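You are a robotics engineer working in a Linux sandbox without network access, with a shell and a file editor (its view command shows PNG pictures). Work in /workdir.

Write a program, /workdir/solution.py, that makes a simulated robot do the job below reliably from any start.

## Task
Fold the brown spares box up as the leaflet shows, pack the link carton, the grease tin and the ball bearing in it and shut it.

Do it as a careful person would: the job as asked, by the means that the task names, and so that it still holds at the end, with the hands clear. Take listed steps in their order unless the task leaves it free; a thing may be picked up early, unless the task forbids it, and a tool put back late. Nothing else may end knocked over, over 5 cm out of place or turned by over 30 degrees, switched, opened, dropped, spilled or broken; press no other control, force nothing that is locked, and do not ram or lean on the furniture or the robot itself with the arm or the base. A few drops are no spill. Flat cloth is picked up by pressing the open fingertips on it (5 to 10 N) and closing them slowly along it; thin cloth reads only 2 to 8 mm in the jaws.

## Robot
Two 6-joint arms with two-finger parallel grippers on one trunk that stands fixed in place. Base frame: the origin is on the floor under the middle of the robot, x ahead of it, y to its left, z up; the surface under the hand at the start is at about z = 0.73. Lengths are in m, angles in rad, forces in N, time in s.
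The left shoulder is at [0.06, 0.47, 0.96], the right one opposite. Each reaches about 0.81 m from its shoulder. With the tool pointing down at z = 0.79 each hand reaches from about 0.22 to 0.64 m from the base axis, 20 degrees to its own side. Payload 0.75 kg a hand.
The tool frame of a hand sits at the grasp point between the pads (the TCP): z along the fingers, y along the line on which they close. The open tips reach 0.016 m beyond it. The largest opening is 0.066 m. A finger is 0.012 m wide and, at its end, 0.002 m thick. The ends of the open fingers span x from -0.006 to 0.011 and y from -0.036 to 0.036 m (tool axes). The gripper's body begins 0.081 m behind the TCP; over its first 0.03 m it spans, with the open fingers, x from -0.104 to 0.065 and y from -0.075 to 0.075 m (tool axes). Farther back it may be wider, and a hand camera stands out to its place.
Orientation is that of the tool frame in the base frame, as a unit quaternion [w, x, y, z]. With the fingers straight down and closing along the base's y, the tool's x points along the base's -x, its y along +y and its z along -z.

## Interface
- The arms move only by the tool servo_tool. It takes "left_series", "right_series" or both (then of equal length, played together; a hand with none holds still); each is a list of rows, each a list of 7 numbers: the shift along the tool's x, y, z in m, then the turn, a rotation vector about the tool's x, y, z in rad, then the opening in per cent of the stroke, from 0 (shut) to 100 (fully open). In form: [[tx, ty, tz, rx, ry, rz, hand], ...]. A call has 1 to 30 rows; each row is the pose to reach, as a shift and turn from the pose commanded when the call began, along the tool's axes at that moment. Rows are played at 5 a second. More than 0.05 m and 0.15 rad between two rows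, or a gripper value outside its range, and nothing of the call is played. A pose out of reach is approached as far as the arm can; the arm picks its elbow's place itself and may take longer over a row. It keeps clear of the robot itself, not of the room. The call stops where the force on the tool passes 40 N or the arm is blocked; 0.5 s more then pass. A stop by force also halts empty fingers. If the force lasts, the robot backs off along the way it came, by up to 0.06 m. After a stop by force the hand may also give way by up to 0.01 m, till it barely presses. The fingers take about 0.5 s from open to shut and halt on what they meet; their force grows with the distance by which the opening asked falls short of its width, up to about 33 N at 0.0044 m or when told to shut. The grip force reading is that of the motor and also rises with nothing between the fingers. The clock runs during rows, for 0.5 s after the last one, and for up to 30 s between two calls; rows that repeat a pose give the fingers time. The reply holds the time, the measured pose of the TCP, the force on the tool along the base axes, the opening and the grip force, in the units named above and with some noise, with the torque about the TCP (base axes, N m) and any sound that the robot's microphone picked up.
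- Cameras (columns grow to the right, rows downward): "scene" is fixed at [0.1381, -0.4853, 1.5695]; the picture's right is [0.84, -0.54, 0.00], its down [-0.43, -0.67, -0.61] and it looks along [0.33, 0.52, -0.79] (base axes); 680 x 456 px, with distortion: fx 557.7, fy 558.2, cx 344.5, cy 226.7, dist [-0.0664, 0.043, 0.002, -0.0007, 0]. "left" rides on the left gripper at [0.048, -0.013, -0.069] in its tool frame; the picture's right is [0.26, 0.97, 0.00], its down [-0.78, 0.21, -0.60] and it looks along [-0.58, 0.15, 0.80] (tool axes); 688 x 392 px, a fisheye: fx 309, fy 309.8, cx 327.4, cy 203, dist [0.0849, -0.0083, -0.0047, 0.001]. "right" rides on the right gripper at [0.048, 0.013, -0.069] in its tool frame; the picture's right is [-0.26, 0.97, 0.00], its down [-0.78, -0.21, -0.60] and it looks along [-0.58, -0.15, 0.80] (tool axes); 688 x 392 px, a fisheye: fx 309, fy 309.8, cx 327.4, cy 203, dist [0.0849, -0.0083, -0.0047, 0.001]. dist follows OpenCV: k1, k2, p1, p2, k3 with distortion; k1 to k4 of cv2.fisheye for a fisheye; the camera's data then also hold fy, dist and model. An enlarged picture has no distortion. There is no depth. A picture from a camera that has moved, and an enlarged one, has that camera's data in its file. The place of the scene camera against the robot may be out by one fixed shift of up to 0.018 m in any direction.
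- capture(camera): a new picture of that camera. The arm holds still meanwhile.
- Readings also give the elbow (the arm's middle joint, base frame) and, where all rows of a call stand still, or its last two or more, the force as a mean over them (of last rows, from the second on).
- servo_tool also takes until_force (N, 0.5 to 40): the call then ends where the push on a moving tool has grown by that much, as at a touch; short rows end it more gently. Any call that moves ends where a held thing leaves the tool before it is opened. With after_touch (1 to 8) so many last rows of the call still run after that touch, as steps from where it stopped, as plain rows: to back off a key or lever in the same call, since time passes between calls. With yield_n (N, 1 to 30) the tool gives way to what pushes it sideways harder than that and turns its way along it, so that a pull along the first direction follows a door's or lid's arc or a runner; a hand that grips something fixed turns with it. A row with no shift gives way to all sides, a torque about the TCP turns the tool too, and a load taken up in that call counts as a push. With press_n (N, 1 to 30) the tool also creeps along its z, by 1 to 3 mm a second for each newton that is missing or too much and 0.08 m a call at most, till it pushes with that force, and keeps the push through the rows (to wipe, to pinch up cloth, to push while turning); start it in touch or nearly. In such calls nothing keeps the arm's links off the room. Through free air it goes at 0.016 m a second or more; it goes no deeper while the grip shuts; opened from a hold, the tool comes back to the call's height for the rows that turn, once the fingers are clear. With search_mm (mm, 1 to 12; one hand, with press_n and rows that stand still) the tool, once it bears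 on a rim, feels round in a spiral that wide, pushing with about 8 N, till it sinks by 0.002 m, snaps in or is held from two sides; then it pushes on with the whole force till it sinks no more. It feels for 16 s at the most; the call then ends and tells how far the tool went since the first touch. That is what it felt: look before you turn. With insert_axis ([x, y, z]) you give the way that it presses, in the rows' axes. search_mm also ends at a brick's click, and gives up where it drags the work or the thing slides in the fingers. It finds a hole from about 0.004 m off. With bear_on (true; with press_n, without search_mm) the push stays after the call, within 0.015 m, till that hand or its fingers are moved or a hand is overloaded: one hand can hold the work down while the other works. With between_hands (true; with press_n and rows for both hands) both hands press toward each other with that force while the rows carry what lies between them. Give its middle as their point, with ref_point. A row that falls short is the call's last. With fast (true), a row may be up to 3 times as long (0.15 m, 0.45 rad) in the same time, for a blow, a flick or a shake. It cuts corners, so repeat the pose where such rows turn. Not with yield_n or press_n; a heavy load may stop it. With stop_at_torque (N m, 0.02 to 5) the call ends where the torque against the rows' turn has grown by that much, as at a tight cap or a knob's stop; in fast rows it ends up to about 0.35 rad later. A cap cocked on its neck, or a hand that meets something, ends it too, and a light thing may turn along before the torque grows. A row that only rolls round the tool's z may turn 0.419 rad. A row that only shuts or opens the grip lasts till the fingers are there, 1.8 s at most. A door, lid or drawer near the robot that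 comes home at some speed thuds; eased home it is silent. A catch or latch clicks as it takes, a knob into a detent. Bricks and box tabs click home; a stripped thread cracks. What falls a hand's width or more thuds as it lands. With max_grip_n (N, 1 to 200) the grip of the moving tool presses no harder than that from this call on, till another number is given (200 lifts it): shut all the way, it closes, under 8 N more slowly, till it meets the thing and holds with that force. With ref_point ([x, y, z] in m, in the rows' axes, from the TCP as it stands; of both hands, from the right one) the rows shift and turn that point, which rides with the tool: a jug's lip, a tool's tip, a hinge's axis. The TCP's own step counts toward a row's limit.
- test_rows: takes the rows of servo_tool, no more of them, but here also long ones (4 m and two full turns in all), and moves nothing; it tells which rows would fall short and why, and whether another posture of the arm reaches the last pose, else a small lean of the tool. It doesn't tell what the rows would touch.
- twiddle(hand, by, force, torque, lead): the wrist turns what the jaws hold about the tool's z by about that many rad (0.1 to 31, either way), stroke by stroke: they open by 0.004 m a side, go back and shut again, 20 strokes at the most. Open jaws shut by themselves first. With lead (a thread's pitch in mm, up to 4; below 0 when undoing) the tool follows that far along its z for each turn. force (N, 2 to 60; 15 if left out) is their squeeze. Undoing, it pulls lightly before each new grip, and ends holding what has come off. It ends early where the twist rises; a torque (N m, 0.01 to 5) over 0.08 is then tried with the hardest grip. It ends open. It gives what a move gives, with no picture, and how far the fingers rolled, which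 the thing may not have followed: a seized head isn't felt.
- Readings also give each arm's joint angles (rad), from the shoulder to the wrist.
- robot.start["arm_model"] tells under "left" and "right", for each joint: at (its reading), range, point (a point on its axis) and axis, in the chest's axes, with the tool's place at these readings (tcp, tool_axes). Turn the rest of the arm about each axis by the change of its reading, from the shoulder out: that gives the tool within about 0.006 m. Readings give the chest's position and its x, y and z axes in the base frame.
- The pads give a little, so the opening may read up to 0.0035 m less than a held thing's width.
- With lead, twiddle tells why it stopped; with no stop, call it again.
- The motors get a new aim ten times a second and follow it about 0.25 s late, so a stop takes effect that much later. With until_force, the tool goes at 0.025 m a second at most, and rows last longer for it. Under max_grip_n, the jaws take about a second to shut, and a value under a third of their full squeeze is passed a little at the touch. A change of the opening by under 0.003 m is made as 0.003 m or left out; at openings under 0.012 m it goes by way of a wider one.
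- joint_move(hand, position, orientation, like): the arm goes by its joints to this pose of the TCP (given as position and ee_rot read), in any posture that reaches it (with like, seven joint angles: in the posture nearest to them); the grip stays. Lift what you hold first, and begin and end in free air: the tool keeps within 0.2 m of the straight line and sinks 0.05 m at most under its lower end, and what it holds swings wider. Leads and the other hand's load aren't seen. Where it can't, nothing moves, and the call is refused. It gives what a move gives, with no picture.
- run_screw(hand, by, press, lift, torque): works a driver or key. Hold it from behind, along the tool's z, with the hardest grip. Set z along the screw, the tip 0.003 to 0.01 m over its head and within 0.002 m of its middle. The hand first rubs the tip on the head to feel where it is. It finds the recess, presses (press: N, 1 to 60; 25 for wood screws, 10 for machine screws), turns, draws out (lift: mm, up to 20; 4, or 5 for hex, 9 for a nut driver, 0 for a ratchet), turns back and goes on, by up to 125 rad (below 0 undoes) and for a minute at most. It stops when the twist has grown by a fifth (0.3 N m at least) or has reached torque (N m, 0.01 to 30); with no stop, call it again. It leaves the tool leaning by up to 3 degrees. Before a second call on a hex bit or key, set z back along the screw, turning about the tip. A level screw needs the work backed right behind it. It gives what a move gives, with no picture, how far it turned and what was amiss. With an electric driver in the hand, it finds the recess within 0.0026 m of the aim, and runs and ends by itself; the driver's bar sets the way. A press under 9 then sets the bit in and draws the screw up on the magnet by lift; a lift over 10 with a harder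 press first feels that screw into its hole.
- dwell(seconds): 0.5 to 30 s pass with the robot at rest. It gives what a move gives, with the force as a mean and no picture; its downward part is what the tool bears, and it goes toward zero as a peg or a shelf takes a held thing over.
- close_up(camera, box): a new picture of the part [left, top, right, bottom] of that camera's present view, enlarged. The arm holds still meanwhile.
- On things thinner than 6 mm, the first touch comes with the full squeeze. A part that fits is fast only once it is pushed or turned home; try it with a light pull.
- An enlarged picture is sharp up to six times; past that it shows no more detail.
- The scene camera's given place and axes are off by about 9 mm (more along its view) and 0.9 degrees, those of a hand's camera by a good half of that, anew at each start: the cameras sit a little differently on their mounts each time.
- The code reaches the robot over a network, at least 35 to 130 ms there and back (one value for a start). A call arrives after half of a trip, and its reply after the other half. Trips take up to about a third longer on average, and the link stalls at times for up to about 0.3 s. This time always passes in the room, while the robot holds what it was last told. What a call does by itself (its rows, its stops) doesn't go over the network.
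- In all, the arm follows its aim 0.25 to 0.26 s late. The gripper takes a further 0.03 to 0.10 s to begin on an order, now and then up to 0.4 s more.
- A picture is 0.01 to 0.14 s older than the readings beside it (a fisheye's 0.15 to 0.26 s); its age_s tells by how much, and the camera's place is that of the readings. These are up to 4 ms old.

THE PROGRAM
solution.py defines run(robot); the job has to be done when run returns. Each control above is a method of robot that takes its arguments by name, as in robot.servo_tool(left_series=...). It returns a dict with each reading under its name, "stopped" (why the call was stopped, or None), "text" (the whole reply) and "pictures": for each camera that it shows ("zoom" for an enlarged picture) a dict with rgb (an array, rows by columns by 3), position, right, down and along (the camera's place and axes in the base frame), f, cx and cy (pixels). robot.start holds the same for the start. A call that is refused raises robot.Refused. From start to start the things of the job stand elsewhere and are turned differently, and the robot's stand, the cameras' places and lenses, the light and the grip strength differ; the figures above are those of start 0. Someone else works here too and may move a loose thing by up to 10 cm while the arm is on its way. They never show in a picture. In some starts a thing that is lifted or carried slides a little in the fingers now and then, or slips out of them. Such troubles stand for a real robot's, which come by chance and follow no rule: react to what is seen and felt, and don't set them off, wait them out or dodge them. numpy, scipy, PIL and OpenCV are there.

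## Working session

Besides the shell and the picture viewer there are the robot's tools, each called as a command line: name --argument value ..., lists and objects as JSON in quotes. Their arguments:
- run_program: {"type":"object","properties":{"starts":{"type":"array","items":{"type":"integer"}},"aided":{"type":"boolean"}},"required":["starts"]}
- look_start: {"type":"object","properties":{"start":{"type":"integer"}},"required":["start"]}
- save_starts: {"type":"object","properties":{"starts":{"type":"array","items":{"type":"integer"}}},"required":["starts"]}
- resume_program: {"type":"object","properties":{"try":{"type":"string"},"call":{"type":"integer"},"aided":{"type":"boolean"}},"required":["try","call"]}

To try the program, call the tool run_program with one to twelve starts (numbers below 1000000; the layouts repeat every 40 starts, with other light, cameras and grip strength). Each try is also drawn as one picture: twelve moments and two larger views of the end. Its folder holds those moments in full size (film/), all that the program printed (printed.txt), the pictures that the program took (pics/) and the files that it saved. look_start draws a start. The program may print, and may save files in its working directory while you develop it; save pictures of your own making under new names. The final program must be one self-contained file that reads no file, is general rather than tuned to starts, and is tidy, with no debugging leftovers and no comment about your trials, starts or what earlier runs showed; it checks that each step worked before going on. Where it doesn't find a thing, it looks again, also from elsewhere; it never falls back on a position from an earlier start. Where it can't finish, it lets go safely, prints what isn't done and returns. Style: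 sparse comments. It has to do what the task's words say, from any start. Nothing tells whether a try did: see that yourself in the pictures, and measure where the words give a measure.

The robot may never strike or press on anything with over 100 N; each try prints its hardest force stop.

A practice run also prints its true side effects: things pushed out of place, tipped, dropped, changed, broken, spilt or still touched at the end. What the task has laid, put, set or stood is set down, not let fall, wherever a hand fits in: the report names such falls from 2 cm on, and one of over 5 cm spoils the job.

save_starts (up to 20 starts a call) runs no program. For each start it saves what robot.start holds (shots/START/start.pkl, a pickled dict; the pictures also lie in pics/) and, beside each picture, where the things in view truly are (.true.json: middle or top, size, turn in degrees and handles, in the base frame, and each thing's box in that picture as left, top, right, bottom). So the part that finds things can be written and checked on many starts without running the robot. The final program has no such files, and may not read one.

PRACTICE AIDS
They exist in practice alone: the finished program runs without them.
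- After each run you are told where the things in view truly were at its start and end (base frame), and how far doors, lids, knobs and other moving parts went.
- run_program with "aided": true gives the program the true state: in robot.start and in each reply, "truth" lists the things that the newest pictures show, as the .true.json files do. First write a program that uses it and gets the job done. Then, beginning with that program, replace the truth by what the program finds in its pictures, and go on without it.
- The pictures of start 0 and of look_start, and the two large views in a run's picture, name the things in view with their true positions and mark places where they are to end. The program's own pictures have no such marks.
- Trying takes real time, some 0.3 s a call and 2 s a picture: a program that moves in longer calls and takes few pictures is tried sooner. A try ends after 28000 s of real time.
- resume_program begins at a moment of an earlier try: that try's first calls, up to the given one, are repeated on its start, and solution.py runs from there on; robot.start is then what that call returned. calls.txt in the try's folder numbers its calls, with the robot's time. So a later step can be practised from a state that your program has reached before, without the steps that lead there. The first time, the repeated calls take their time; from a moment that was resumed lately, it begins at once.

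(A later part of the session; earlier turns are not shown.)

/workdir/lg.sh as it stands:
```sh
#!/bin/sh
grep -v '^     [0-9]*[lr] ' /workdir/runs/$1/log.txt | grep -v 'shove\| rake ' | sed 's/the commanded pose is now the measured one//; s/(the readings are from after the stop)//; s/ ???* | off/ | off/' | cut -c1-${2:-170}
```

View /workdir/pics/m.png

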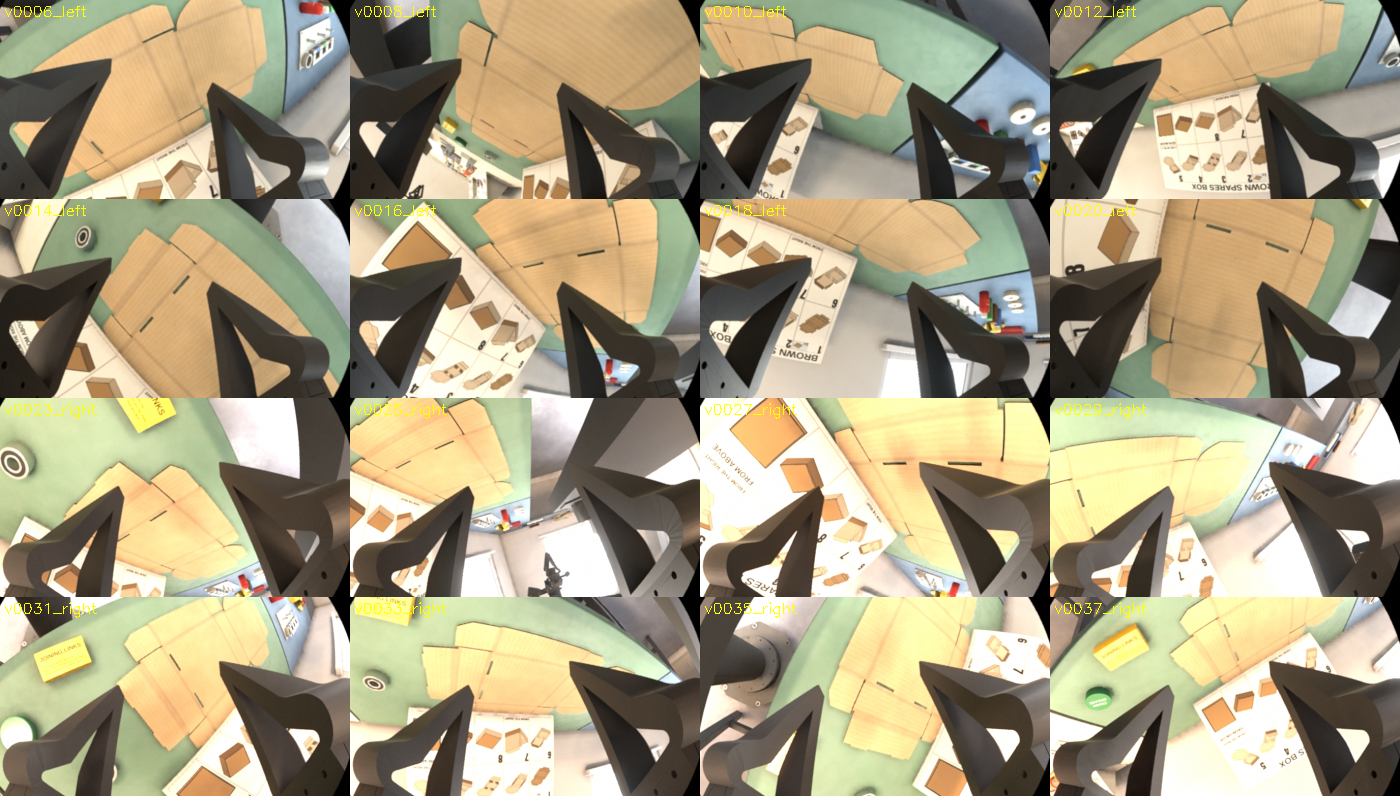

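```bash
cd /workdir; wc -l dev/*.py; cat dev/vision.py
```

```text
   142 dev/calib.py
    95 dev/core.py
    54 dev/eyes.py
     5 dev/head.py
   157 dev/job.py
    48 dev/kin.py
   151 dev/lab.py
    74 dev/lid.py
   223 dev/main.py
    74 dev/model.py
   215 dev/moves.py
   130 dev/pack.py
   156 dev/rig.py
    19 dev/run.py
   207 dev/sight.py
    53 dev/things.py
   195 dev/vision.py
     7 dev/x.py
  2005 total
MOUNT = {h: frame(Rot.from_matrix([[0.2565 * k, -0.7755, -0.5769], [0.9665, 0.2059 * k, 0.1529 * k],
                                   [0.0, -0.5968, 0.8024]]).as_matrix(), (0.0477, -0.0126 * k, -0.0697))
         for h, k in (('left', 1), ('right', -1))}
EDGES = edge_samples()


def chroma(rgb):
    im = cv2.blur(rgb, (3, 3)).astype(np.float32) + 2
    return np.log(im[..., 0] / im[..., 1]), np.log(im[..., 2] / im[..., 1]), im.mean(2)


def card_mask(rgb):
    """Pixels of the card's colour, and of the table's."""
    a, b, v = chroma(rgb)
    seed = (a > 0.1) & (a < 0.45) & (a - b > 0.38) & (a - b < 0.9) & (v > 50)
    if seed.sum() < 50:
        return seed, a < -0.06
    a0, b0, v0 = np.median(a[seed]), np.median(b[seed]), np.median(v[seed])
    card = (np.hypot((a - a0) * 1.3, b - b0) < 0.14) & (v > 0.3 * v0)
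    return card, (a < a0 - 0.25) & (b < b0 + 0.3) & (v > 0.25 * v0)


def sample(img, uv):
    uv = uv.astype(np.float32)
    flat = uv.reshape(-1, uv.shape[-2], 2)
    out = cv2.remap(img, flat[..., 0], flat[..., 1], cv2.INTER_LINEAR, borderMode=cv2.BORDER_REPLICATE)
    return out.reshape(uv.shape[:-1] + img.shape[2:])


def in_picture(cam, uv, margin=3):
    h, w = cam.rgb.shape[:2]
    ok = (uv[..., 0] > margin) & (uv[..., 1] > margin) & (uv[..., 0] < w - 1 - margin) & (uv[..., 1] < h - 1 - margin)
    if cam.model == 'fisheye':
        ok &= np.linalg.norm((uv - cam.c) / cam.f, axis=-1) < 1.12
    return ok


def steepest(profiles, steps):
    """Place and size of the steepest fall of each profile."""
    g = -np.gradient(profiles, axis=1) / (steps[1] - steps[0])
    j = np.clip(g.argmax(1), 1, len(steps) - 2)
    i = np.arange(len(j))
    lo, mid, hi = g[i, j - 1], g[i, j], g[i, j + 1]
    d = np.clip(0.5 * (lo - hi) / np.minimum(lo - 2 * mid + hi, -1e-6), -1, 1)
    return steps[j] + d * (steps[1] - steps[0]), mid * ((j > 1) & (j < len(steps) - 2))


def gauss_newton(residual, x, prior, scale, rounds=4, centre=None):
    """Robust least squares; prior holds the standard deviation of each parameter about centre."""
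    x = np.array(x, float)
    prior = np.asarray(prior, float)
    centre = np.zeros(len(x)) if centre is None else centre
    for _ in range(rounds):
        r = residual(x)
        J = np.column_stack([(residual(x + d) - r) / d.sum() for d in np.diag(np.minimum(prior, 0.1) * 1e-3)])
        w = 1 / (1 + (r / scale) ** 2) / scale**2
        H = J.T @ (J * w[:, None]) + np.diag(prior**-2.0)
        x -= np.linalg.solve(H, J.T @ (w * r) + (x - centre) / prior**2)
    return x, np.linalg.inv(H)


def nudge(x):
    return frame(Rot.from_rotvec(x[3:6]).as_matrix(), x[:3])


def fit_mount(cam, hand, gap):
    """The hand camera's pose in the tool frame, from the outline of the fingertips against the card."""
    A, B, S = [], [], []
    for k in (-1, 1):
        g = gap * 500
        a, b, c = np.array([[8.2, g + 2.1, 16], [8.2, g - 0.15, 16], [-1.5, g - 0.15, 16]])
        for p, q in ((a + 40 * np.array([0.213, 0.394, -1]), a), (b, c), (c, c + 40 * np.array([-0.349, 0.093, -1]))):
            for t in np.linspace(0.15, 0.85, 9):
                A.append((p + (q - p) * t) * [1, k, 1] / 1000)
                B.append((q - p) * [1, k, 1] / 1e5)
                S.append(k)
    A, B, S = np.array(A), np.array(B), np.array(S)
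    grey = cv2.GaussianBlur(np.sqrt(cam.rgb.astype(np.float32).mean(2)), (0, 0), 0.7)

    def outline(x):
        E = inv(MOUNT[hand] @ nudge(x))
        u = cam.pixels(apply(E, A))
        t = cam.pixels(apply(E, A + B)) - u
        t /= np.linalg.norm(t, axis=1)[:, None]
        return u, np.column_stack([-t[:, 1], t[:, 0]]) * S[:, None]

    def contrast(x):
        u, n = outline(x)
        v = sample(grey, u[:, None] + np.array([-4.0, 4.0])[None, :, None] * n[:, None])
        return np.clip(v[:, 1] - v[:, 0], -2, 3).sum()

    grid = np.arange(-0.012, 0.0121, 0.0015)
    x = max((np.array([a, b, c, 0, 0, 0]) for a in grid for b in grid for c in grid[::3]), key=contrast)
    for reach in (8, 5, 3, 3):
        u, n = outline(x)
        steps = np.linspace(-reach, reach, 4 * reach + 1)
        at, size = steepest(-sample(grey, u[:, None] + steps[None, :, None] * n[:, None]) ** 2, steps)
        seen, ok = u + at[:, None] * n, size > 6
        x, _ = gauss_newton(lambda x: ((seen - outline(x)[0]) * n).sum(1) * ok, x, [0.005] * 3 + [0.007] * 3, reach / 6)
    miss = np.abs(((seen - outline(x)[0]) * n).sum(1))
    return MOUNT[hand] @ nudge(x), np.mean(ok & (miss < 0.7))


def search_blank(cam, centre, reach, yaws):
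    """Coarse place (x, y, yaw) of the flat blank in a picture, and the share of it that matches."""
    cell = 0.004
    card, table = card_mask(cam.rgb)
    n = int((reach + 0.38) / cell)
    gy, gx = np.meshgrid(np.arange(-n, n + 1) * cell + centre[1], np.arange(-n, n + 1) * cell + centre[0])
    local = apply(inv(cam.T), np.stack([gx, gy, np.full_like(gx, TABLE + 0.003)], -1))
    uv = cam.pixels(local)
    seen = in_picture(cam, uv) & (local[..., 2] > 0.02)
    top = sample(card.astype(np.float32) - table, uv) * seen
    m = int(0.38 / cell)
    best = (-1e9,)
    for yaw in yaws:
        shape = np.zeros((2 * m + 1, 2 * m + 1), np.uint8)
        for p in PANELS.values():
            q = np.array(p[3]) / 1000 @ rot(UP, yaw)[:2, :2].T / cell + m
            cv2.fillPoly(shape, [np.round(q[:, ::-1] * 8).astype(np.int32)], 1, shift=3)
        ring = cv2.dilate(shape, np.ones((11, 11), np.uint8)) - shape
        score = cv2.matchTemplate(top, shape.astype(np.float32) - ring, cv2.TM_CCORR)
        i, j = np.unravel_index(score.argmax(), score.shape)
        if score[i, j] > best[0]:
            best = (score[i, j], gx[i + m, 0], gy[0, j + m], yaw, score[i, j] / (shape.sum() + ring.sum()))
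    return best[1:4], best[4]


def finger_shadow(cam, mount, gap):
    """The pixels of a hand camera that its own fingers hide."""
    mask = np.zeros(cam.rgb.shape[:2], np.uint8)
    for k in (-1, 1):
        V = finger_hull(gap, k)
        t = np.linspace(0, 1, 8)[:, None, None, None]
        P = (V[:, None] * t + V[None] * (1 - t)).reshape(-1, 3)
        uv = cam.pixels(apply(inv(mount), P))
        cv2.fillConvexPoly(mask, cv2.convexHull(uv.astype(np.int32)), 1)
    return cv2.dilate(mask, np.ones((9, 9), np.uint8)) > 0


def finger_hull(gap, k):
    g = gap * 500
    rings = [(16, -1.5, 8.2, -0.2, 2.1), (-38, -23, 23, 4.5, 23), (-52, -31, 33, 6, 25.5), (-62, -31, 33, 6.5, 25.5)]
    return np.array([(x, k * (g + y), z) for z, x0, x1, y0, y1 in rings for x in (x0, x1) for y in (y0, y1)]) / 1000


def edge_points(angles, eye):
    """The cut edges in the box frame, on the face that is turned to the eye: points, outward normals, tangents."""
    names, xy, nxy, _ = EDGES
    F = panel_frames(angles)
    P, N, D = np.zeros((3, len(names), 3))
    for name, T in F.items():
        k = names == name
        mid = apply(T, np.column_stack([xy[k], np.full(k.sum(), CARD / 2)]) / 1000)
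        facing = np.sign((eye - mid) @ T[:3, 2])[:, None]
        P[k] = mid + facing * T[:3, 2] * CARD / 2000
        N[k] = nxy[k] @ T[:3, :2].T
        D[k] = np.cross(N[k], T[:3, 2])
    return P, N, D


def fit_flat(cam, T, hidden=None, reaches=(14, 8, 5, 3, 2), prior=(0.03, 0.1)):
    """Refines T, the flat blank's pose in the camera's axes. Gives the pose, its covariance and the edge points that agree."""
    card, _ = card_mask(cam.rgb)
    card = cv2.blur(card.astype(np.float32), (3, 3))
    red = cv2.GaussianBlur(cam.rgb[..., 0].astype(np.float32), (0, 0), 0.7)
    P, N, D = edge_points({}, inv(T)[:3, 3])
    slot = EDGES[3]
    x = np.zeros(6)
    for reach in reaches:
        Tx = T @ nudge(x)
        u = cam.pixels(apply(Tx, P))
        t = cam.pixels(apply(Tx, P + D * 1e-4)) - u
        t /= np.linalg.norm(t, axis=1)[:, None]
        n = np.column_stack([-t[:, 1], t[:, 0]])
        scale = ((cam.pixels(apply(Tx, P + N * 1e-3)) - u) * n).sum(1)
        n *= np.sign(scale)[:, None]
        px = np.maximum(np.abs(scale) * reach, 3.0)
        steps = np.linspace(-1, 1, 41)
        uv = u[:, None] + steps[None, :, None] * (n * px[:, None])[:, None]
        inside = sample(card, uv)
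        at, size = steepest(inside if reach > 5 else sample(red, uv), steps)
        ok = in_picture(cam, uv).all(1) & (apply(Tx, P)[:, 2] > 0.02) & (inside[:, :3].mean(1) > 0.5) & (size > 0)
        ok &= np.where(slot, reach <= 3, inside[:, -3:].mean(1) < 0.5)
        if hidden is not None:
            ok &= sample(hidden.astype(np.float32), uv).max(1) < 0.5
        if ok.sum() < 12:
            return Tx, None, 0
        seen = (u + n * (at * px)[:, None])[ok]

        def miss(x):
            return ((seen - cam.pixels(apply(T @ nudge(x), P[ok]))) * n[ok]).sum(1)

        x, cov = gauss_newton(miss, x, [prior[0]] * 3 + [prior[1]] * 3, max(0.6, np.median(px[ok]) / 6))
    return T @ nudge(x), cov, int(np.sum(np.abs(miss(x)) < 1.0))
```

```bash
cd /workdir; cat dev/calib.py; cat dev/sight.py
```

```text
PARK = {h: frame(axes(DOWN, [0, 1, 0]), [0.27, 0.52 * k, 1.0]) for h, k in zip(HANDS, (1, -1))}


def yaw_of(T):
    return np.degrees(np.arctan2(T[1, 0], T[0, 0]))


def watch_pose(arm, target, offset):
    """The pose that shows the hand camera a point from this offset, in the part of the picture above the fingers."""
    offset = np.asarray(offset, float)
    aim = arm.mount[:3, :3] @ [0, -0.27, 0.96]
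    R = axes(-offset, np.cross(DOWN, offset)) @ axes(aim, AY).T
    return frame(R, target + offset - R @ arm.mount[:3, 3])


def view_poses(arm, box, count):
    """Reachable poses in free air that show the hand camera much of the blank, with the wrist's angles well spread."""
    rng = np.random.default_rng(0)
    cam = arm.lens
    hidden = finger_shadow(cam, arm.mount, STROKE).astype(np.float32)
    outline = apply(box, np.column_stack([EDGES[1] / 1000, np.zeros(len(EDGES[1]))]))
    body = [[x, y, z] for x in (-0.105, 0.065) for y in (-0.075, 0.075) for z in (-0.08, -0.13)] + [[0, 0, -0.24]]
    found = []
    for _ in range(4000):
        roll = rng.uniform(-1.6, 1.6)
        R = axes([rng.uniform(-0.5, 0.8), rng.uniform(-0.9, 0.9), -1], [np.sin(roll), np.cos(roll), 0])
        T = frame(R, [rng.uniform(0.25, 0.5), box[1, 3] + rng.uniform(-0.22, 0.3), rng.uniform(0.82, 0.92)])
        P = apply(T, body)
        if (P[:, 0].min() < 0.2 and P[:, 2].min() < 0.88) or P[:, 0].max() > 0.55:
            continue
        if np.linalg.norm(apply(T, [0, 0, -0.2]) - arm.chain.shoulder) > 0.58:
            continue
        uv = cam.pixels(apply(inv(T @ arm.mount), outline))
        if np.sum(in_picture(cam, uv, 25) & (sample(hidden, uv[None])[0] < 0.5)) < 140:
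            continue
        q, miss = arm.chain.solve(T, arm.q)
        if miss < 1e-3 and q[4] > 0.55 and abs(q[3]) < 1.0 and abs(q[5]) < 2.3:
            found.append((T, q))
            if len(found) == 50:
                break
    if len(found) < count:
        raise Trouble(f'the {arm.hand} hand finds no good views of the blank')
    Q = np.array([q for _, q in found]) * [2, 1.5, 1, 1.2, 1, 0.6]
    chosen = [int(np.argmin(np.linalg.norm(Q - Q.mean(0), axis=1)))]
    while len(chosen) < count:
        chosen.append(int(np.argmax(np.linalg.norm(Q[:, None] - Q[chosen], axis=2).min(1))))
    return [found[i][0] for i in chosen[:1] + sorted(chosen[1:], key=lambda i: Q[i, 5])]


def solve_calibration(rig, views, mounts, box):
    """Joint offsets, camera mounts and the blank's place that explain all views of it."""
    views = [v for v in views if v['points'] >= 60]
    if not views:
        return box

    def unpack(x):
        parts = {h: (x[3 + 12 * i:9 + 12 * i], mounts[h] @ nudge(x[9 + 12 * i:15 + 12 * i])) for i, h in enumerate(HANDS)}
        return box @ planar(x[0], x[1], np.degrees(x[2]), 0), parts

    def residual(x):
        B, parts = unpack(x)
        out = []
        for v in views:
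            offset, mount = parts[v['hand']]
            D = inv(v['T']) @ inv(rig.arms[v['hand']].chain.forward(v['q'] + offset)[0] @ mount) @ B
            out.append(v['weight'] @ np.r_[D[:3, 3], cv2.Rodrigues(D[:3, :3])[0][:, 0]])
        return np.concatenate(out)

    prior = np.r_[0.03, 0.03, 0.05, ([0.025, 0.02, 0.02, 0.05, 0.05, 0.05] + [0.001] * 3 + [0.005] * 3) * 2]
    x = np.zeros(27)
    for scale in (12, 4, 2):
        x, _ = gauss_newton(residual, x, prior, scale, 2)
    B, parts = unpack(x)
    for h, (offset, mount) in parts.items():
        rig.arms[h].offset, rig.arms[h].mount = offset, mount
    for v, r in zip(views, residual(x).reshape(-1, 6)):
        v['miss'] = np.linalg.norm(r)
    return B


def fit_view(rig, view, box, search):
    arm, cam = rig.arms[view['hand']], view['cam']
    cam.T = arm.chain.forward(view['q'] + arm.offset)[0] @ arm.mount
    hidden = finger_shadow(cam, arm.mount, STROKE)
    if search:
        place, _ = search_blank(cam, box[:2, 3], 0.07, yaw_of(box) + np.arange(-8, 9, 2))
        T, cov, n = fit_flat(cam, inv(cam.T) @ planar(*place), hidden)
    else:
        T, cov, n = fit_flat(cam, inv(cam.T) @ box, hidden, (5, 3, 2))
    if n >= view.get('points', 0) * 0.9:
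        view.update(T=T, points=n, miss=np.inf)
        if n:
            view['weight'] = np.linalg.cholesky(np.linalg.inv(2 * cov + np.diag([3e-4] * 3 + [1e-3] * 3) ** 2)).T


def spot_blank(rig):
    """The flat blank's rough place, from the scene camera or else from a hand's."""
    for hand in (None, *HANDS):
        if hand:
            offset = [-0.1, 0.2 if hand == 'left' else -0.2, 0.3]
            rig.move(hand, watch_pose(rig.arms[hand], np.array([0.42, 0.16, TABLE]), offset), hold=1)
            cam = rig.hand_picture(hand)
            rig.move(hand, PARK[hand])
        else:
            cam = Camera(rig.robot.capture(camera='scene')['pictures']['scene'])
        place, score = search_blank(cam, (0.42, 0.1), 0.25, range(-50, 51, 2))
        if score > 0.3:
            return planar(*place)
    raise Trouble('the blank is not in view')


def calibrate(rig):
    """Finds the blank and learns from it where the hands and their cameras truly are."""
    rig.play({h: [(PARK[h], STROKE, None)] for h in HANDS}, step=0.035)
    for h in HANDS:
        rig.anchor(h)
    for _ in range(3):
        box, views, mounts = spot_blank(rig), [], dict(MOUNT)
        for h, arm in rig.arms.items():
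            fits = []
            for T in view_poses(arm, box, 8):
                rig.move(h, T, step=0.035, turn=0.12, hold=1)
                view = dict(hand=h, cam=rig.hand_picture(h), q=arm.q)
                if not fits or max(f[1] for f in fits) < 0.97:
                    fits.append(fit_mount(view['cam'], h, arm.gap))
                    arm.mount = mounts[h] = max(fits, key=lambda f: f[1])[0]
                fit_view(rig, view, box, True)
                views.append(view)
            rig.move(h, PARK[h], step=0.035, turn=0.12)
        for _ in range(2):
            box = solve_calibration(rig, views, mounts, box)
            for view in views:
                fit_view(rig, view, box, False)
        box = solve_calibration(rig, views, mounts, box)
        rig.views = [(v['hand'][0], v['points'], round(v['miss'], 1)) for v in views]  # dev
        agreed = all(sum(v['miss'] < 8 for v in views if v['hand'] == h) >= 6 for h in HANDS)
        for arm in rig.arms.values():
            arm.offset = arm.offset * agreed
            arm.goal = arm.pose()
        if agreed:
            return box
    raise Trouble('the views of the blank do not agree')
RANGES = {'side-': (-3, 150), 'side+': (-3, 150), 'bear-': (-70, 140), 'bear+': (-70, 140), 'fear-': (-70, 140), 'fear+': (-70, 140),
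          'front': (0, 96), 'bend': (-3, 186), 'back': (0, 93), 'lid': (-3, 99), 'wing-': (-3, 150), 'wing+': (-3, 150), 'flap': (-3, 120)}
LINKED = {'side-': ('bear-', 'fear-'), 'side+': ('bear+', 'fear+'), 'front': ('bend',), 'back': ('lid',)}


def hinges(angles):
    """Shares the inner wall's bend between its two creases, which lie too close together to be told apart."""
    top = np.interp(angles['bend'], (-20, 20, 50, 68, 110, 180, 200), (-3, 3, 36, 48, 55, 90, 100))
    return {**angles, 'top': top, 'inner': angles['bend'] - top}


def contour_samples(spacing=10.0):
    """Points along each panel's cut edges and crease: panel number, place, outward normal, whether cut. And a map of the panels."""
    out, chart = [], np.full((300, 560), 255, np.uint8)
    for j, (parent, at, axis, outline, cut) in enumerate(PANELS.values()):
        V = np.array(outline, float)
        cv2.fillPoly(chart, [np.round((V + (150, 205))[:, ::-1] * 8).astype(np.int32)], j, shift=3)
        for i, (a, b) in enumerate(zip(V, np.roll(V, -1, 0))):
            if i in cut or (parent and np.abs((np.array([a, b]) - at) @ [axis[1], -axis[0]]).max() < 0.1):
                n = unit([b[1] - a[1], a[0] - b[0]])
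                n *= np.sign(n @ (a - V.mean(0)))
                m = max(1, round(np.linalg.norm(b - a) / spacing))
                out += [(j, [*(a + (b - a) * (k + 0.5) / m) / 1000, CARD / 2000, 1], [*n, 0, 0], i in cut) for k in range(m)]
    return [np.array(column) for column in zip(*out)] + [chart]


OWNER, SPOT, OUTWARD, CUT, CHART = contour_samples()


def normed(v):
    return v / np.maximum(np.linalg.norm(v, axis=-1, keepdims=True), 1e-9)


def placed_panels(box, angles):
    return box @ np.stack(np.broadcast_arrays(*panel_frames(hinges(angles)).values()), -3).reshape(-1, len(PANELS), 4, 4)


def first_hit(F, eye, P):
    """How far behind each point (m) the ray through it first meets a panel."""
    F, d = F.astype(np.float32), (P - eye).astype(np.float32)
    e = ((eye.astype(np.float32) - F[..., None, :3, 3]) @ F[..., :3, :3] * 1000 + np.float32([150.5, 205.5, -CARD / 2])).swapaxes(-1, -2)
    local = F[..., :3, :3].swapaxes(-1, -2) @ d.swapaxes(-1, -2)[:, None]
    t = -e[:, :, 2] / (local[:, :, 2] + 1e-9)
    x, y = (np.clip(e[:, :, k] + t * local[:, :, k], 0, CHART.shape[k] - 1).astype(np.int32) for k in (0, 1))
    t[(CHART[x, y] != np.arange(len(PANELS))[:, None]) | (t < 0)] = np.inf
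    return (t.min(1) / 1000 - 1) * np.linalg.norm(d, axis=-1)


class Sight:
    """A picture, prepared for judging how well a shape of the box fits it."""

    def __init__(self, cam):
        self.cam, self.eye = cam, cam.T[:3, 3]
        im = cv2.GaussianBlur(cam.rgb.astype(np.float32), (0, 0), 0.8) + 3
        warmth = np.log(im[..., 0] / im[..., 2])
        card, _ = card_mask(cam.rgb)
        warmth -= np.median(warmth[card]) if card.any() else 0.55
        card = np.clip(warmth / 0.3 + 1.3, 0, 1) * np.clip(3.5 - warmth / 0.2, 0, 1) * np.clip((im[..., 0] / im[..., 1] - 0.92) / 0.1, 0, 1)
        light = np.log(im.mean(2) + 10)
        gx, gy = np.gradient(light, axis=1), np.gradient(light, axis=0)
        self.steps = cv2.GaussianBlur(np.dstack([gx * gx, gx * gy, gy * gy]), (0, 0), 1.1)
        rows, cols = np.indices(light.shape)
        self.shown = (in_picture(cam, np.dstack([cols, rows])) & ~cam.hidden).astype(np.float32)
        self.card = {blur: cv2.GaussianBlur(card * self.shown, (0, 0), blur) / (cv2.GaussianBlur(self.shown, (0, 0), blur) + 1e-4) for blur in (0.5, 3, 8)}

    def contours(self, F):
        """Each edge point where the picture should show it, the way out of its panel, and what lies beyond it: 1 the room, 2 card, 0 not to be seen."""
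        own = F[:, OWNER]
        P, N, Z = (own @ SPOT[..., None])[..., :3, 0], (own @ OUTWARD[..., None])[..., :3, 0], own[..., :3, 2]
        out = normed(np.cross(P - self.eye, np.cross(N, Z)))
        out *= np.where((out * N).sum(-1, keepdims=True) < 0, -1, 1)
        here, beyond = np.split(first_hit(F, self.eye, np.concatenate([P, P + out * 0.004], 1)), 2, 1)
        kind = (here > -0.002) * np.where(np.isinf(beyond), 1, 2 * (beyond > 0.008))
        rim = (kind == 1) | ~CUT | (((P - self.eye) * N).sum(-1) > 0)
        return P + out * (np.abs((out * Z).sum(-1)) * rim * CARD / 2000)[..., None], out, kind

    def pixels(self, P, out):
        uv = self.cam.project(P)
        return uv, normed(self.cam.project(P + out * 0.001) - uv)

    def step(self, uv, n):
        J = sample(self.steps, uv)
        return np.sqrt(np.maximum(J[..., 0] * n[..., 0] ** 2 + 2 * J[..., 1] * n[..., 0] * n[..., 1] + J[..., 2] * n[..., 1] ** 2, 0))

    def evidence(self, P, out, kind, blur=0.5):
        """For each edge point, how strongly the picture bears it out."""
        uv, n = self.pixels(P, out)
        inside, outside = (sample(self.card[blur], uv + n * k * (blur + 1.2)) for k in (-1, 1))
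        fit = inside - outside
        if blur < 1:
            step = self.step(uv, n)
            fit = np.where(kind == 1, fit, inside * outside * step**2 / (step**2 + 0.03**2))
        return (fit - 0.3) * sample(self.shown, uv) * ((kind == 1) | (kind > 0) & (blur < 1))

    def find_edges(self, P, out, kind, reach):
        """Where the picture shows the edge near each point, with its direction and a weight."""
        uv, n = self.pixels(P, out)
        steps = np.arange(-reach - 1, reach + 1.1, 0.5)
        line = uv[:, None] + steps[:, None] * n[:, None]
        card = sample(self.card[0.5], line)
        step = self.step(line, n[:, None]) * card
        at, size = steepest(np.where(kind[:, None] == 1, card, -(np.cumsum(step, 1) - step / 2) * 2) , steps)
        weight = np.clip(size / 0.15 - 0.4, 0, 1) * np.where(kind == 1, 1, 0.5 * (kind == 2)) * sample(self.shown, line).min(1)
        return uv + n * at[:, None], n, weight


def support(sights, box, angles):
    F = placed_panels(box, angles)
    return sum(s.evidence(*s.contours(F)) for s in sights)


def share(sights, box, angles, slack=(0,)):
    """The share of the visible edges that the pictures bear out, at one of these distances from where they should be."""
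    F, fits = placed_panels(box, angles), []
    for s in sights:
        P, out, kind = s.contours(F)
        fit = s.evidence(P + out * np.reshape(slack, (-1, 1, 1)), out, kind)
        fits += list(fit.max(0)[fit[0] != 0])
    return np.sum(np.array(fits) > 0.1) / max(len(fits), 60)


def shift_box(sights, box, angles, reach, turn, blur):
    """The best place of the box in this shape, on a grid round box."""
    shifts = np.linspace(-reach, reach, 2 * int(reach * 700 / blur) + 1)
    x, y = (g.ravel() for g in np.meshgrid(shifts, shifts))
    moves = np.column_stack([x, y, 0 * x])[:, None]
    best = (-np.inf, box)
    for yaw in np.linspace(-turn, turn, 2 * int(turn * 2.4 / blur) + 1):
        turned, score = box @ planar(0, 0, yaw, 0), 0
        for s in sights:
            P, out, kind = (v[0] for v in s.contours(placed_panels(turned, angles)))
            score = score + (s.evidence(P[kind == 1] + moves, out[kind == 1], kind[kind == 1], blur)).sum(1)
        if np.max(score) > best[0]:
            best = (np.max(score), frame(p=moves[np.argmax(score), 0]) @ turned)
    return best[1]


def scan_hinges(sights, box, angles, guesses, names, thorough):
    """Tries each hinge through its range, and linked ones together. An angle far from all guesses needs more evidence."""
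    def scan(*groups):
        grids = np.meshgrid(*[values for _, values in groups])
        trial = {name: grid.ravel() for (linked, _), grid in zip(groups, grids) for name in linked}
        doubt = sum(np.min([np.minimum(np.abs(a - g[name]) / 5, 5) for g in guesses], 0) for name, a in trial.items())
        parts = [{name: a[i:i + 100] for name, a in trial.items()} for i in range(0, len(doubt), 100)]
        best = np.argmax(np.concatenate([support(sights, box, {**angles, **part}).sum(1) for part in parts]) - doubt)
        angles.update({name: a[best] for name, a in trial.items()})

    angles = dict(angles)
    for name in names:
        children = [n for n in LINKED.get(name, ()) if n in names]
        if children and thorough:
            scan(([name], np.arange(*RANGES[name], 3)), (children, np.arange(*RANGES[children[0]], 5)))
        scan(([name], np.r_[np.arange(*RANGES[name], 3), angles[name], [g[name] for g in guesses]]))
        if len(children) == 1 and angles[name] > 5:
            scan(*[([n], angles[n] + np.arange(-15, 16, 3)) for n in (name, *children)])
    return angles


def refine_box(sights, box, angles, reaches, names=()):
    """Least squares on the edges: the box's place, its angles and a little slack for each camera."""
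    prior = np.r_[0.02, 0.02, 0.1, np.full(len(names), 0.12), np.tile([0.001] * 3 + [0.005] * 3, len(sights))]

    def unpack(x):
        return box @ planar(x[0], x[1], np.degrees(x[2]), 0), {**angles, **{n: angles[n] + np.degrees(a) for n, a in zip(names, x[3:])}}

    def residual(x):
        F = placed_panels(*unpack(x))[0]
        out = []
        for s, slack, (k, local, seen, n, weight) in zip(sights, x[3 + len(names):].reshape(-1, 6), found):
            uv = s.cam.pixels((inv(s.cam.T @ nudge(slack)) @ F[OWNER[k]] @ local)[:, :3, 0])
            out.append(((seen - uv) * n).sum(1) * weight)
        return np.concatenate(out)

    x = np.zeros(len(prior))
    for reach in reaches:
        F, found = placed_panels(*unpack(x)), []
        for s, slack in zip(sights, x[3 + len(names):].reshape(-1, 6)):
            P, out, kind = (v[0] for v in s.contours(F))
            seen, n, weight = s.find_edges(apply(s.cam.T @ inv(nudge(slack)) @ inv(s.cam.T), P), out, kind, reach)
            k = weight > 0.1
            found.append((k, np.linalg.solve(F[0, OWNER[k]], np.insert(P[k], 3, 1, 1)[..., None]), seen[k], n[k], weight[k]))
        x, _ = gauss_newton(residual, x, prior, max(1.0, reach / 3), 2)
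    return unpack(x)


def fit_box(cams, box, guesses, names):
    """The box's place and the named angles in these pictures, and the share of its visible edges that they bear out."""
    def coarse(B, angles, wide):
        B = shift_box(sights, B, angles, 0.14, 40, 8) if wide else B
        B, _ = refine_box(sights, shift_box(sights, B, angles, 0.03, 6, 3), angles, (5, 3))
        return support(sights, B, angles).sum(), B, angles

    def fine(B, angles, thorough):
        for full in (thorough, False):
            B, angles = refine_box(sights, B, scan_hinges(sights, B, angles, guesses, names, full), (3, 2), names)
        return support(sights, B, angles).sum(), B, hinges(angles), share(sights, B, angles, (0, -0.0015, -0.003, 0.0015))

    def best(results):
        return max(results, key=lambda r: r[0])

    sights = [Sight(cam) for cam in cams]
    found = fine(*best(coarse(box, g, False) for g in guesses)[1:], False)
    if found[3] < 0.8:
        found = best([found, fine(*best(coarse(box, g, True) for g in guesses)[1:], False)])
    if found[3] < 0.8 or (len(names) > 7 and share(sights, *found[1:3]) < 0.93):
        found = best([found, fine(*found[1:3], True), fine(box, guesses[0], True)])
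    return found[1:]
```

```bash
cd /workdir; ./lg.sh 100_start57 250 | head -20; ls runs/100_start57 | head -80; cat dev/lab.py | head -80; cat vd.py
```

```text
[108 193s] FAILED begin: the views of the blank do not agree
calls.txt
film
film.png
log.txt
pics
printed.txt
solution.py
v0004_scene.pkl
v0004_scene.png
v0006_left.pkl
v0006_left.png
v0008_left.pkl
v0008_left.png
v0010_left.pkl
v0010_left.png
v0012_left.pkl
v0012_left.png
v0014_left.pkl
v0014_left.png
v0016_left.pkl
v0016_left.png
v0018_left.pkl
v0018_left.png
v0020_left.pkl
v0020_left.png
v0023_right.pkl
v0023_right.png
v0025_right.pkl
v0025_right.png
v0027_right.pkl
v0027_right.png
v0029_right.pkl
v0029_right.png
v0031_right.pkl
v0031_right.png
v0033_right.pkl
v0033_right.png
v0035_right.pkl
v0035_right.png
v0037_right.pkl
v0037_right.png
v0039_scene.pkl
v0039_scene.png
v0041_left.pkl
v0041_left.png
v0043_left.pkl
v0043_left.png
v0045_left.pkl
v0045_left.png
v0047_left.pkl
v0047_left.png
v0049_left.pkl
v0049_left.png
v0051_left.pkl
v0051_left.png
v0053_left.pkl
v0053_left.png
v0055_left.pkl
v0055_left.png
v0058_right.pkl
v0058_right.png
v0060_right.pkl
v0060_right.png
v0062_right.pkl
v0062_right.png
v0064_right.pkl
v0064_right.png
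v0066_right.pkl
v0066_right.png
v0068_right.pkl
v0068_right.png
v0070_right.pkl
v0070_right.png
v0072_right.pkl
v0072_right.png
v0074_scene.pkl
v0074_scene.png
v0076_left.pkl
v0076_left.png
v0078_left.pkl
import pickle, time, os, traceback
np.set_printoptions(suppress=True, linewidth=200)
NAMES = {'left side': 'side-', 'right side': 'side+', 'left front ear': 'fear-', 'right front ear': 'fear+', 'left back ear': 'bear-', 'right back ear': 'bear+',
         'front wall': 'front', 'wall top': 'top', 'inner wall': 'inner', 'back wall': 'back', 'lid': 'lid', 'lid flap': 'flap', 'left lid wing': 'wing-', 'right lid wing': 'wing+'}
PIVOTS = {'inner': (0, -143.3), 'top': (0, -136.6), 'front': (0, -86.6), 'back': (0, 86.6), 'lid': (0, 136.7), 'side+': (81.5, 0), 'side-': (-81.5, 0), 'fear+': (107.3, -83.2),
          'fear-': (-107.3, -83.2), 'bear+': (107.3, 83.2), 'bear-': (-107.3, 83.2), 'wing+': (76.8, 218.3), 'wing-': (-76.8, 218.3)}
LOG = open('log.txt', 'a', buffering=1)
def log(*a): print(*a, file=LOG)

class Spy:
    """Development wrapper: counts calls and keeps the truth."""
    def __init__(self, robot):
        self._r, self.start, self.n, self.truth, self.fresh, self.file, self.t = robot, robot.start, 0, {}, {}, None, 0
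        self.Refused, self.last = robot.Refused, robot.start
        self._note(robot.start)
    def _note(self, r):
        for t in r.get('truth') or []: self.truth[t['name']] = self.fresh[t['name']] = t
        for k, pic in (r.get('pictures') or {}).items():
            self.file = f'v{self.n:04d}_{k}'
            if self.n: cv2.imwrite(self.file + '.png', pic['rgb'][:, :, ::-1]); pickle.dump({a: b for a, b in pic.items() if a != 'rgb'}, open(self.file + '.pkl', 'wb'))
        self.t = r.get('time', self.t)
    def __getattr__(self, name):
        def call(**kw):
            r = getattr(self._r, name)(**kw); self.n += 1; self._note(r)
            for line in r['text'].split('\n'):
                if line and not re.match(r'(taken|time|stops so far|left_|right_|chest|.*joints allow|.*times; it has|.*picture|.*\.png)', line): log('  TEXT', self.n, line[:260])
            if r.get('stopped') and 'left the tool' not in r['stopped']:
                for h in HANDS:
                    log('  STOP', h, 'before', self.last.get(h + '_position'), self.last.get(h + '_force'), 'after', r[h + '_position'], r[h + '_force'], r[h + '_joint angles'], np.round(kw.get(h + '_series', [[0]])[:3], 3).tolist())
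            if 'left_position' in r: self.last = r
            return r
        return call

class Lab(Task):
    STEPS = ('begin', 'raise_panels', 'fold_sides', 'fold_ears', 'fold_front', 'crease_ears', 'pack', 'raise_lid_panels', 'fold_lid_panels', 'shut')
    trace = ''; peeks = True; shown = {}
    def note(self, text): log(f'[{self.robot.n} {self.robot.t:.0f}s] {text}')
    @property
    def aided(self): return bool(self.robot.truth)
    def checkpoint(self, name, quiet=False):
        d = {k: v for k, v in self.__dict__.items() if k not in ('robot', 'reply', 'arms', 'cams')}
        d['_arms'] = {h: {k: (v.__dict__ if k in ('chain', 'lens') else v) for k, v in a.__dict__.items()} for h, a in self.arms.items()}
        d['_n'], d['_truth'] = self.robot.n, self.robot.truth
        pickle.dump(d, open(f'ck_{name}.pkl', 'wb')); quiet or self.note(f'=== checkpoint {name}')
    @classmethod
    def restore(cls, robot, path):
        d = pickle.load(open(path, 'rb')); g = cls.__new__(cls)
        def mk(c, dd):
            o = c.__new__(c); o.__dict__.update(dd); return o
        g.__dict__.update({k: v for k, v in d.items() if k[0] != '_'})
        g.robot, g.reply = Spy(robot), robot.start
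        g.robot.n = d['_n']; g.robot.truth = {**d['_truth'], **g.robot.truth}
        g.arms = {h: mk(Arm, {k: mk(Chain, v) if k == 'chain' else mk(Camera, v) if k == 'lens' else v for k, v in a.items()}) for h, a in d['_arms'].items()}
        for a in g.arms.values(): a.__dict__.setdefault('gentle', False)
        return g
    def scene_picture(self, centre, width):
        if 'scene_' not in self.__dict__:
            self.scene_ = {k: v for k, v in Camera(self.robot.capture(camera='scene')['pictures']['scene']).__dict__.items()}
        scene = Camera.__new__(Camera); scene.__dict__.update(self.scene_)
        rows, cols = scene.rgb.shape[:2]; u, v = scene.project(centre)
        w = min(width * scene.f[0] / np.linalg.norm(scene.T[:3, 3] - centre), cols) / 2; h = w * rows / cols
        u, v = np.clip(u, w, cols - w), np.clip(v, h, rows - h)
        self.robot.close_up(camera='scene', box=[int(u - w), int(v - h), int(u + w), int(v + h)])
    def read_truth(self):
        """True pose (refined from the pivots) and angles, from the freshest pictures."""
        fresh = {NAMES[n[17:]]: t for n, t in self.robot.fresh.items() if n[17:] in NAMES}
        self.true_angles = A = {**getattr(self, 'true_angles', {}), **{n: t['now'] for n, t in fresh.items()}}
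        b = self.robot.truth['brown spares box']; B = planar(*b['centre'][:2], b['yaw'])
        use = [n for n in fresh if n in PIVOTS]
        if len(use) > 4 and not b['tilt']:
            P = np.array([on_panel(n, *PIVOTS[n], A)[:2] for n in use]); Q = np.array([fresh[n]['pivot'][:2] for n in use])
            p, q = P - P.mean(0), Q - Q.mean(0); yaw = np.degrees(np.arctan2((p[:, 0] * q[:, 1] - p[:, 1] * q[:, 0]).sum(), (p * q).sum()))
            B = planar(*(Q.mean(0) - rot(UP, yaw)[:2, :2] @ P.mean(0)), yaw)
        self.__dict__.setdefault('gauge', self.box @ inv(B))
        return self.gauge @ B, A, [n for n in NAMES.values() if n not in fresh], b
    def report(self, tag, B, A, missing, b, before=None):
        d = inv(self.box if before is None else before) @ B
        changed = {n: v for n, v in A.items() if abs(v - self.shown.get(n, 0)) > 1.5}; self.shown = {**self.shown, **changed}
        self.note(f"  {tag} | " + ' '.join(f'{n}={v:.0f}' for n, v in sorted(changed.items())) + f" | off {d[0, 3] * 1000:.0f} {d[1, 3] * 1000:.0f} {yaw_of(d):.1f}"
                  + (f" z{b['centre'][2] * 1000 - 731:.0f} tilt{b['tilt']}" if b['tilt'] or b['centre'][2] > 0.7325 else ''))
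"""vision data helpers"""
import sys,pickle,os,glob
_cwd=os.getcwd(); os.chdir('/tmp'); sys.path.insert(0,'/workdir')
import solution as S
from solution import *
os.chdir(_cwd)
from rv import views
from mont import montage
def cam_of(run,meta):
    p=pickle.load(open(f'/workdir/runs/{run}/{meta[0]}.pkl','rb')); p['rgb']=cv2.imread(f'/workdir/runs/{run}/{meta[0]}.png')[:,:,::-1].copy()
    c=Camera(p); c.T=meta[1]; c.hidden=finger_shadow(c,meta[2],meta[3]) if len(meta)>2 else np.zeros(c.rgb.shape[:2],bool)
    return c
def wire(cam,box,angles,col=(0,0,255),z=2,im=None):
    if im is None: im=cv2.resize(cam.rgb[:,:,::-1],None,fx=z,fy=z,interpolation=cv2.INTER_CUBIC)
    F=panel_frames(angles)
    for n,p in PANELS.items():
        V=np.array(p[3],float); t=np.linspace(0,1,8)[:,None,None]
        Q=(V*(1-t)+np.roll(V,-1,0)*t).transpose(1,0,2).reshape(-1,2)
        uv=cam.project(apply(box@F[n],np.c_[Q,np.full(len(Q),1.5)]/1000))
        cv2.polylines(im,[(((uv+.5)*z-.5)*16).astype(np.int32)],True,col,1,cv2.LINE_AA,4)
    return im
```

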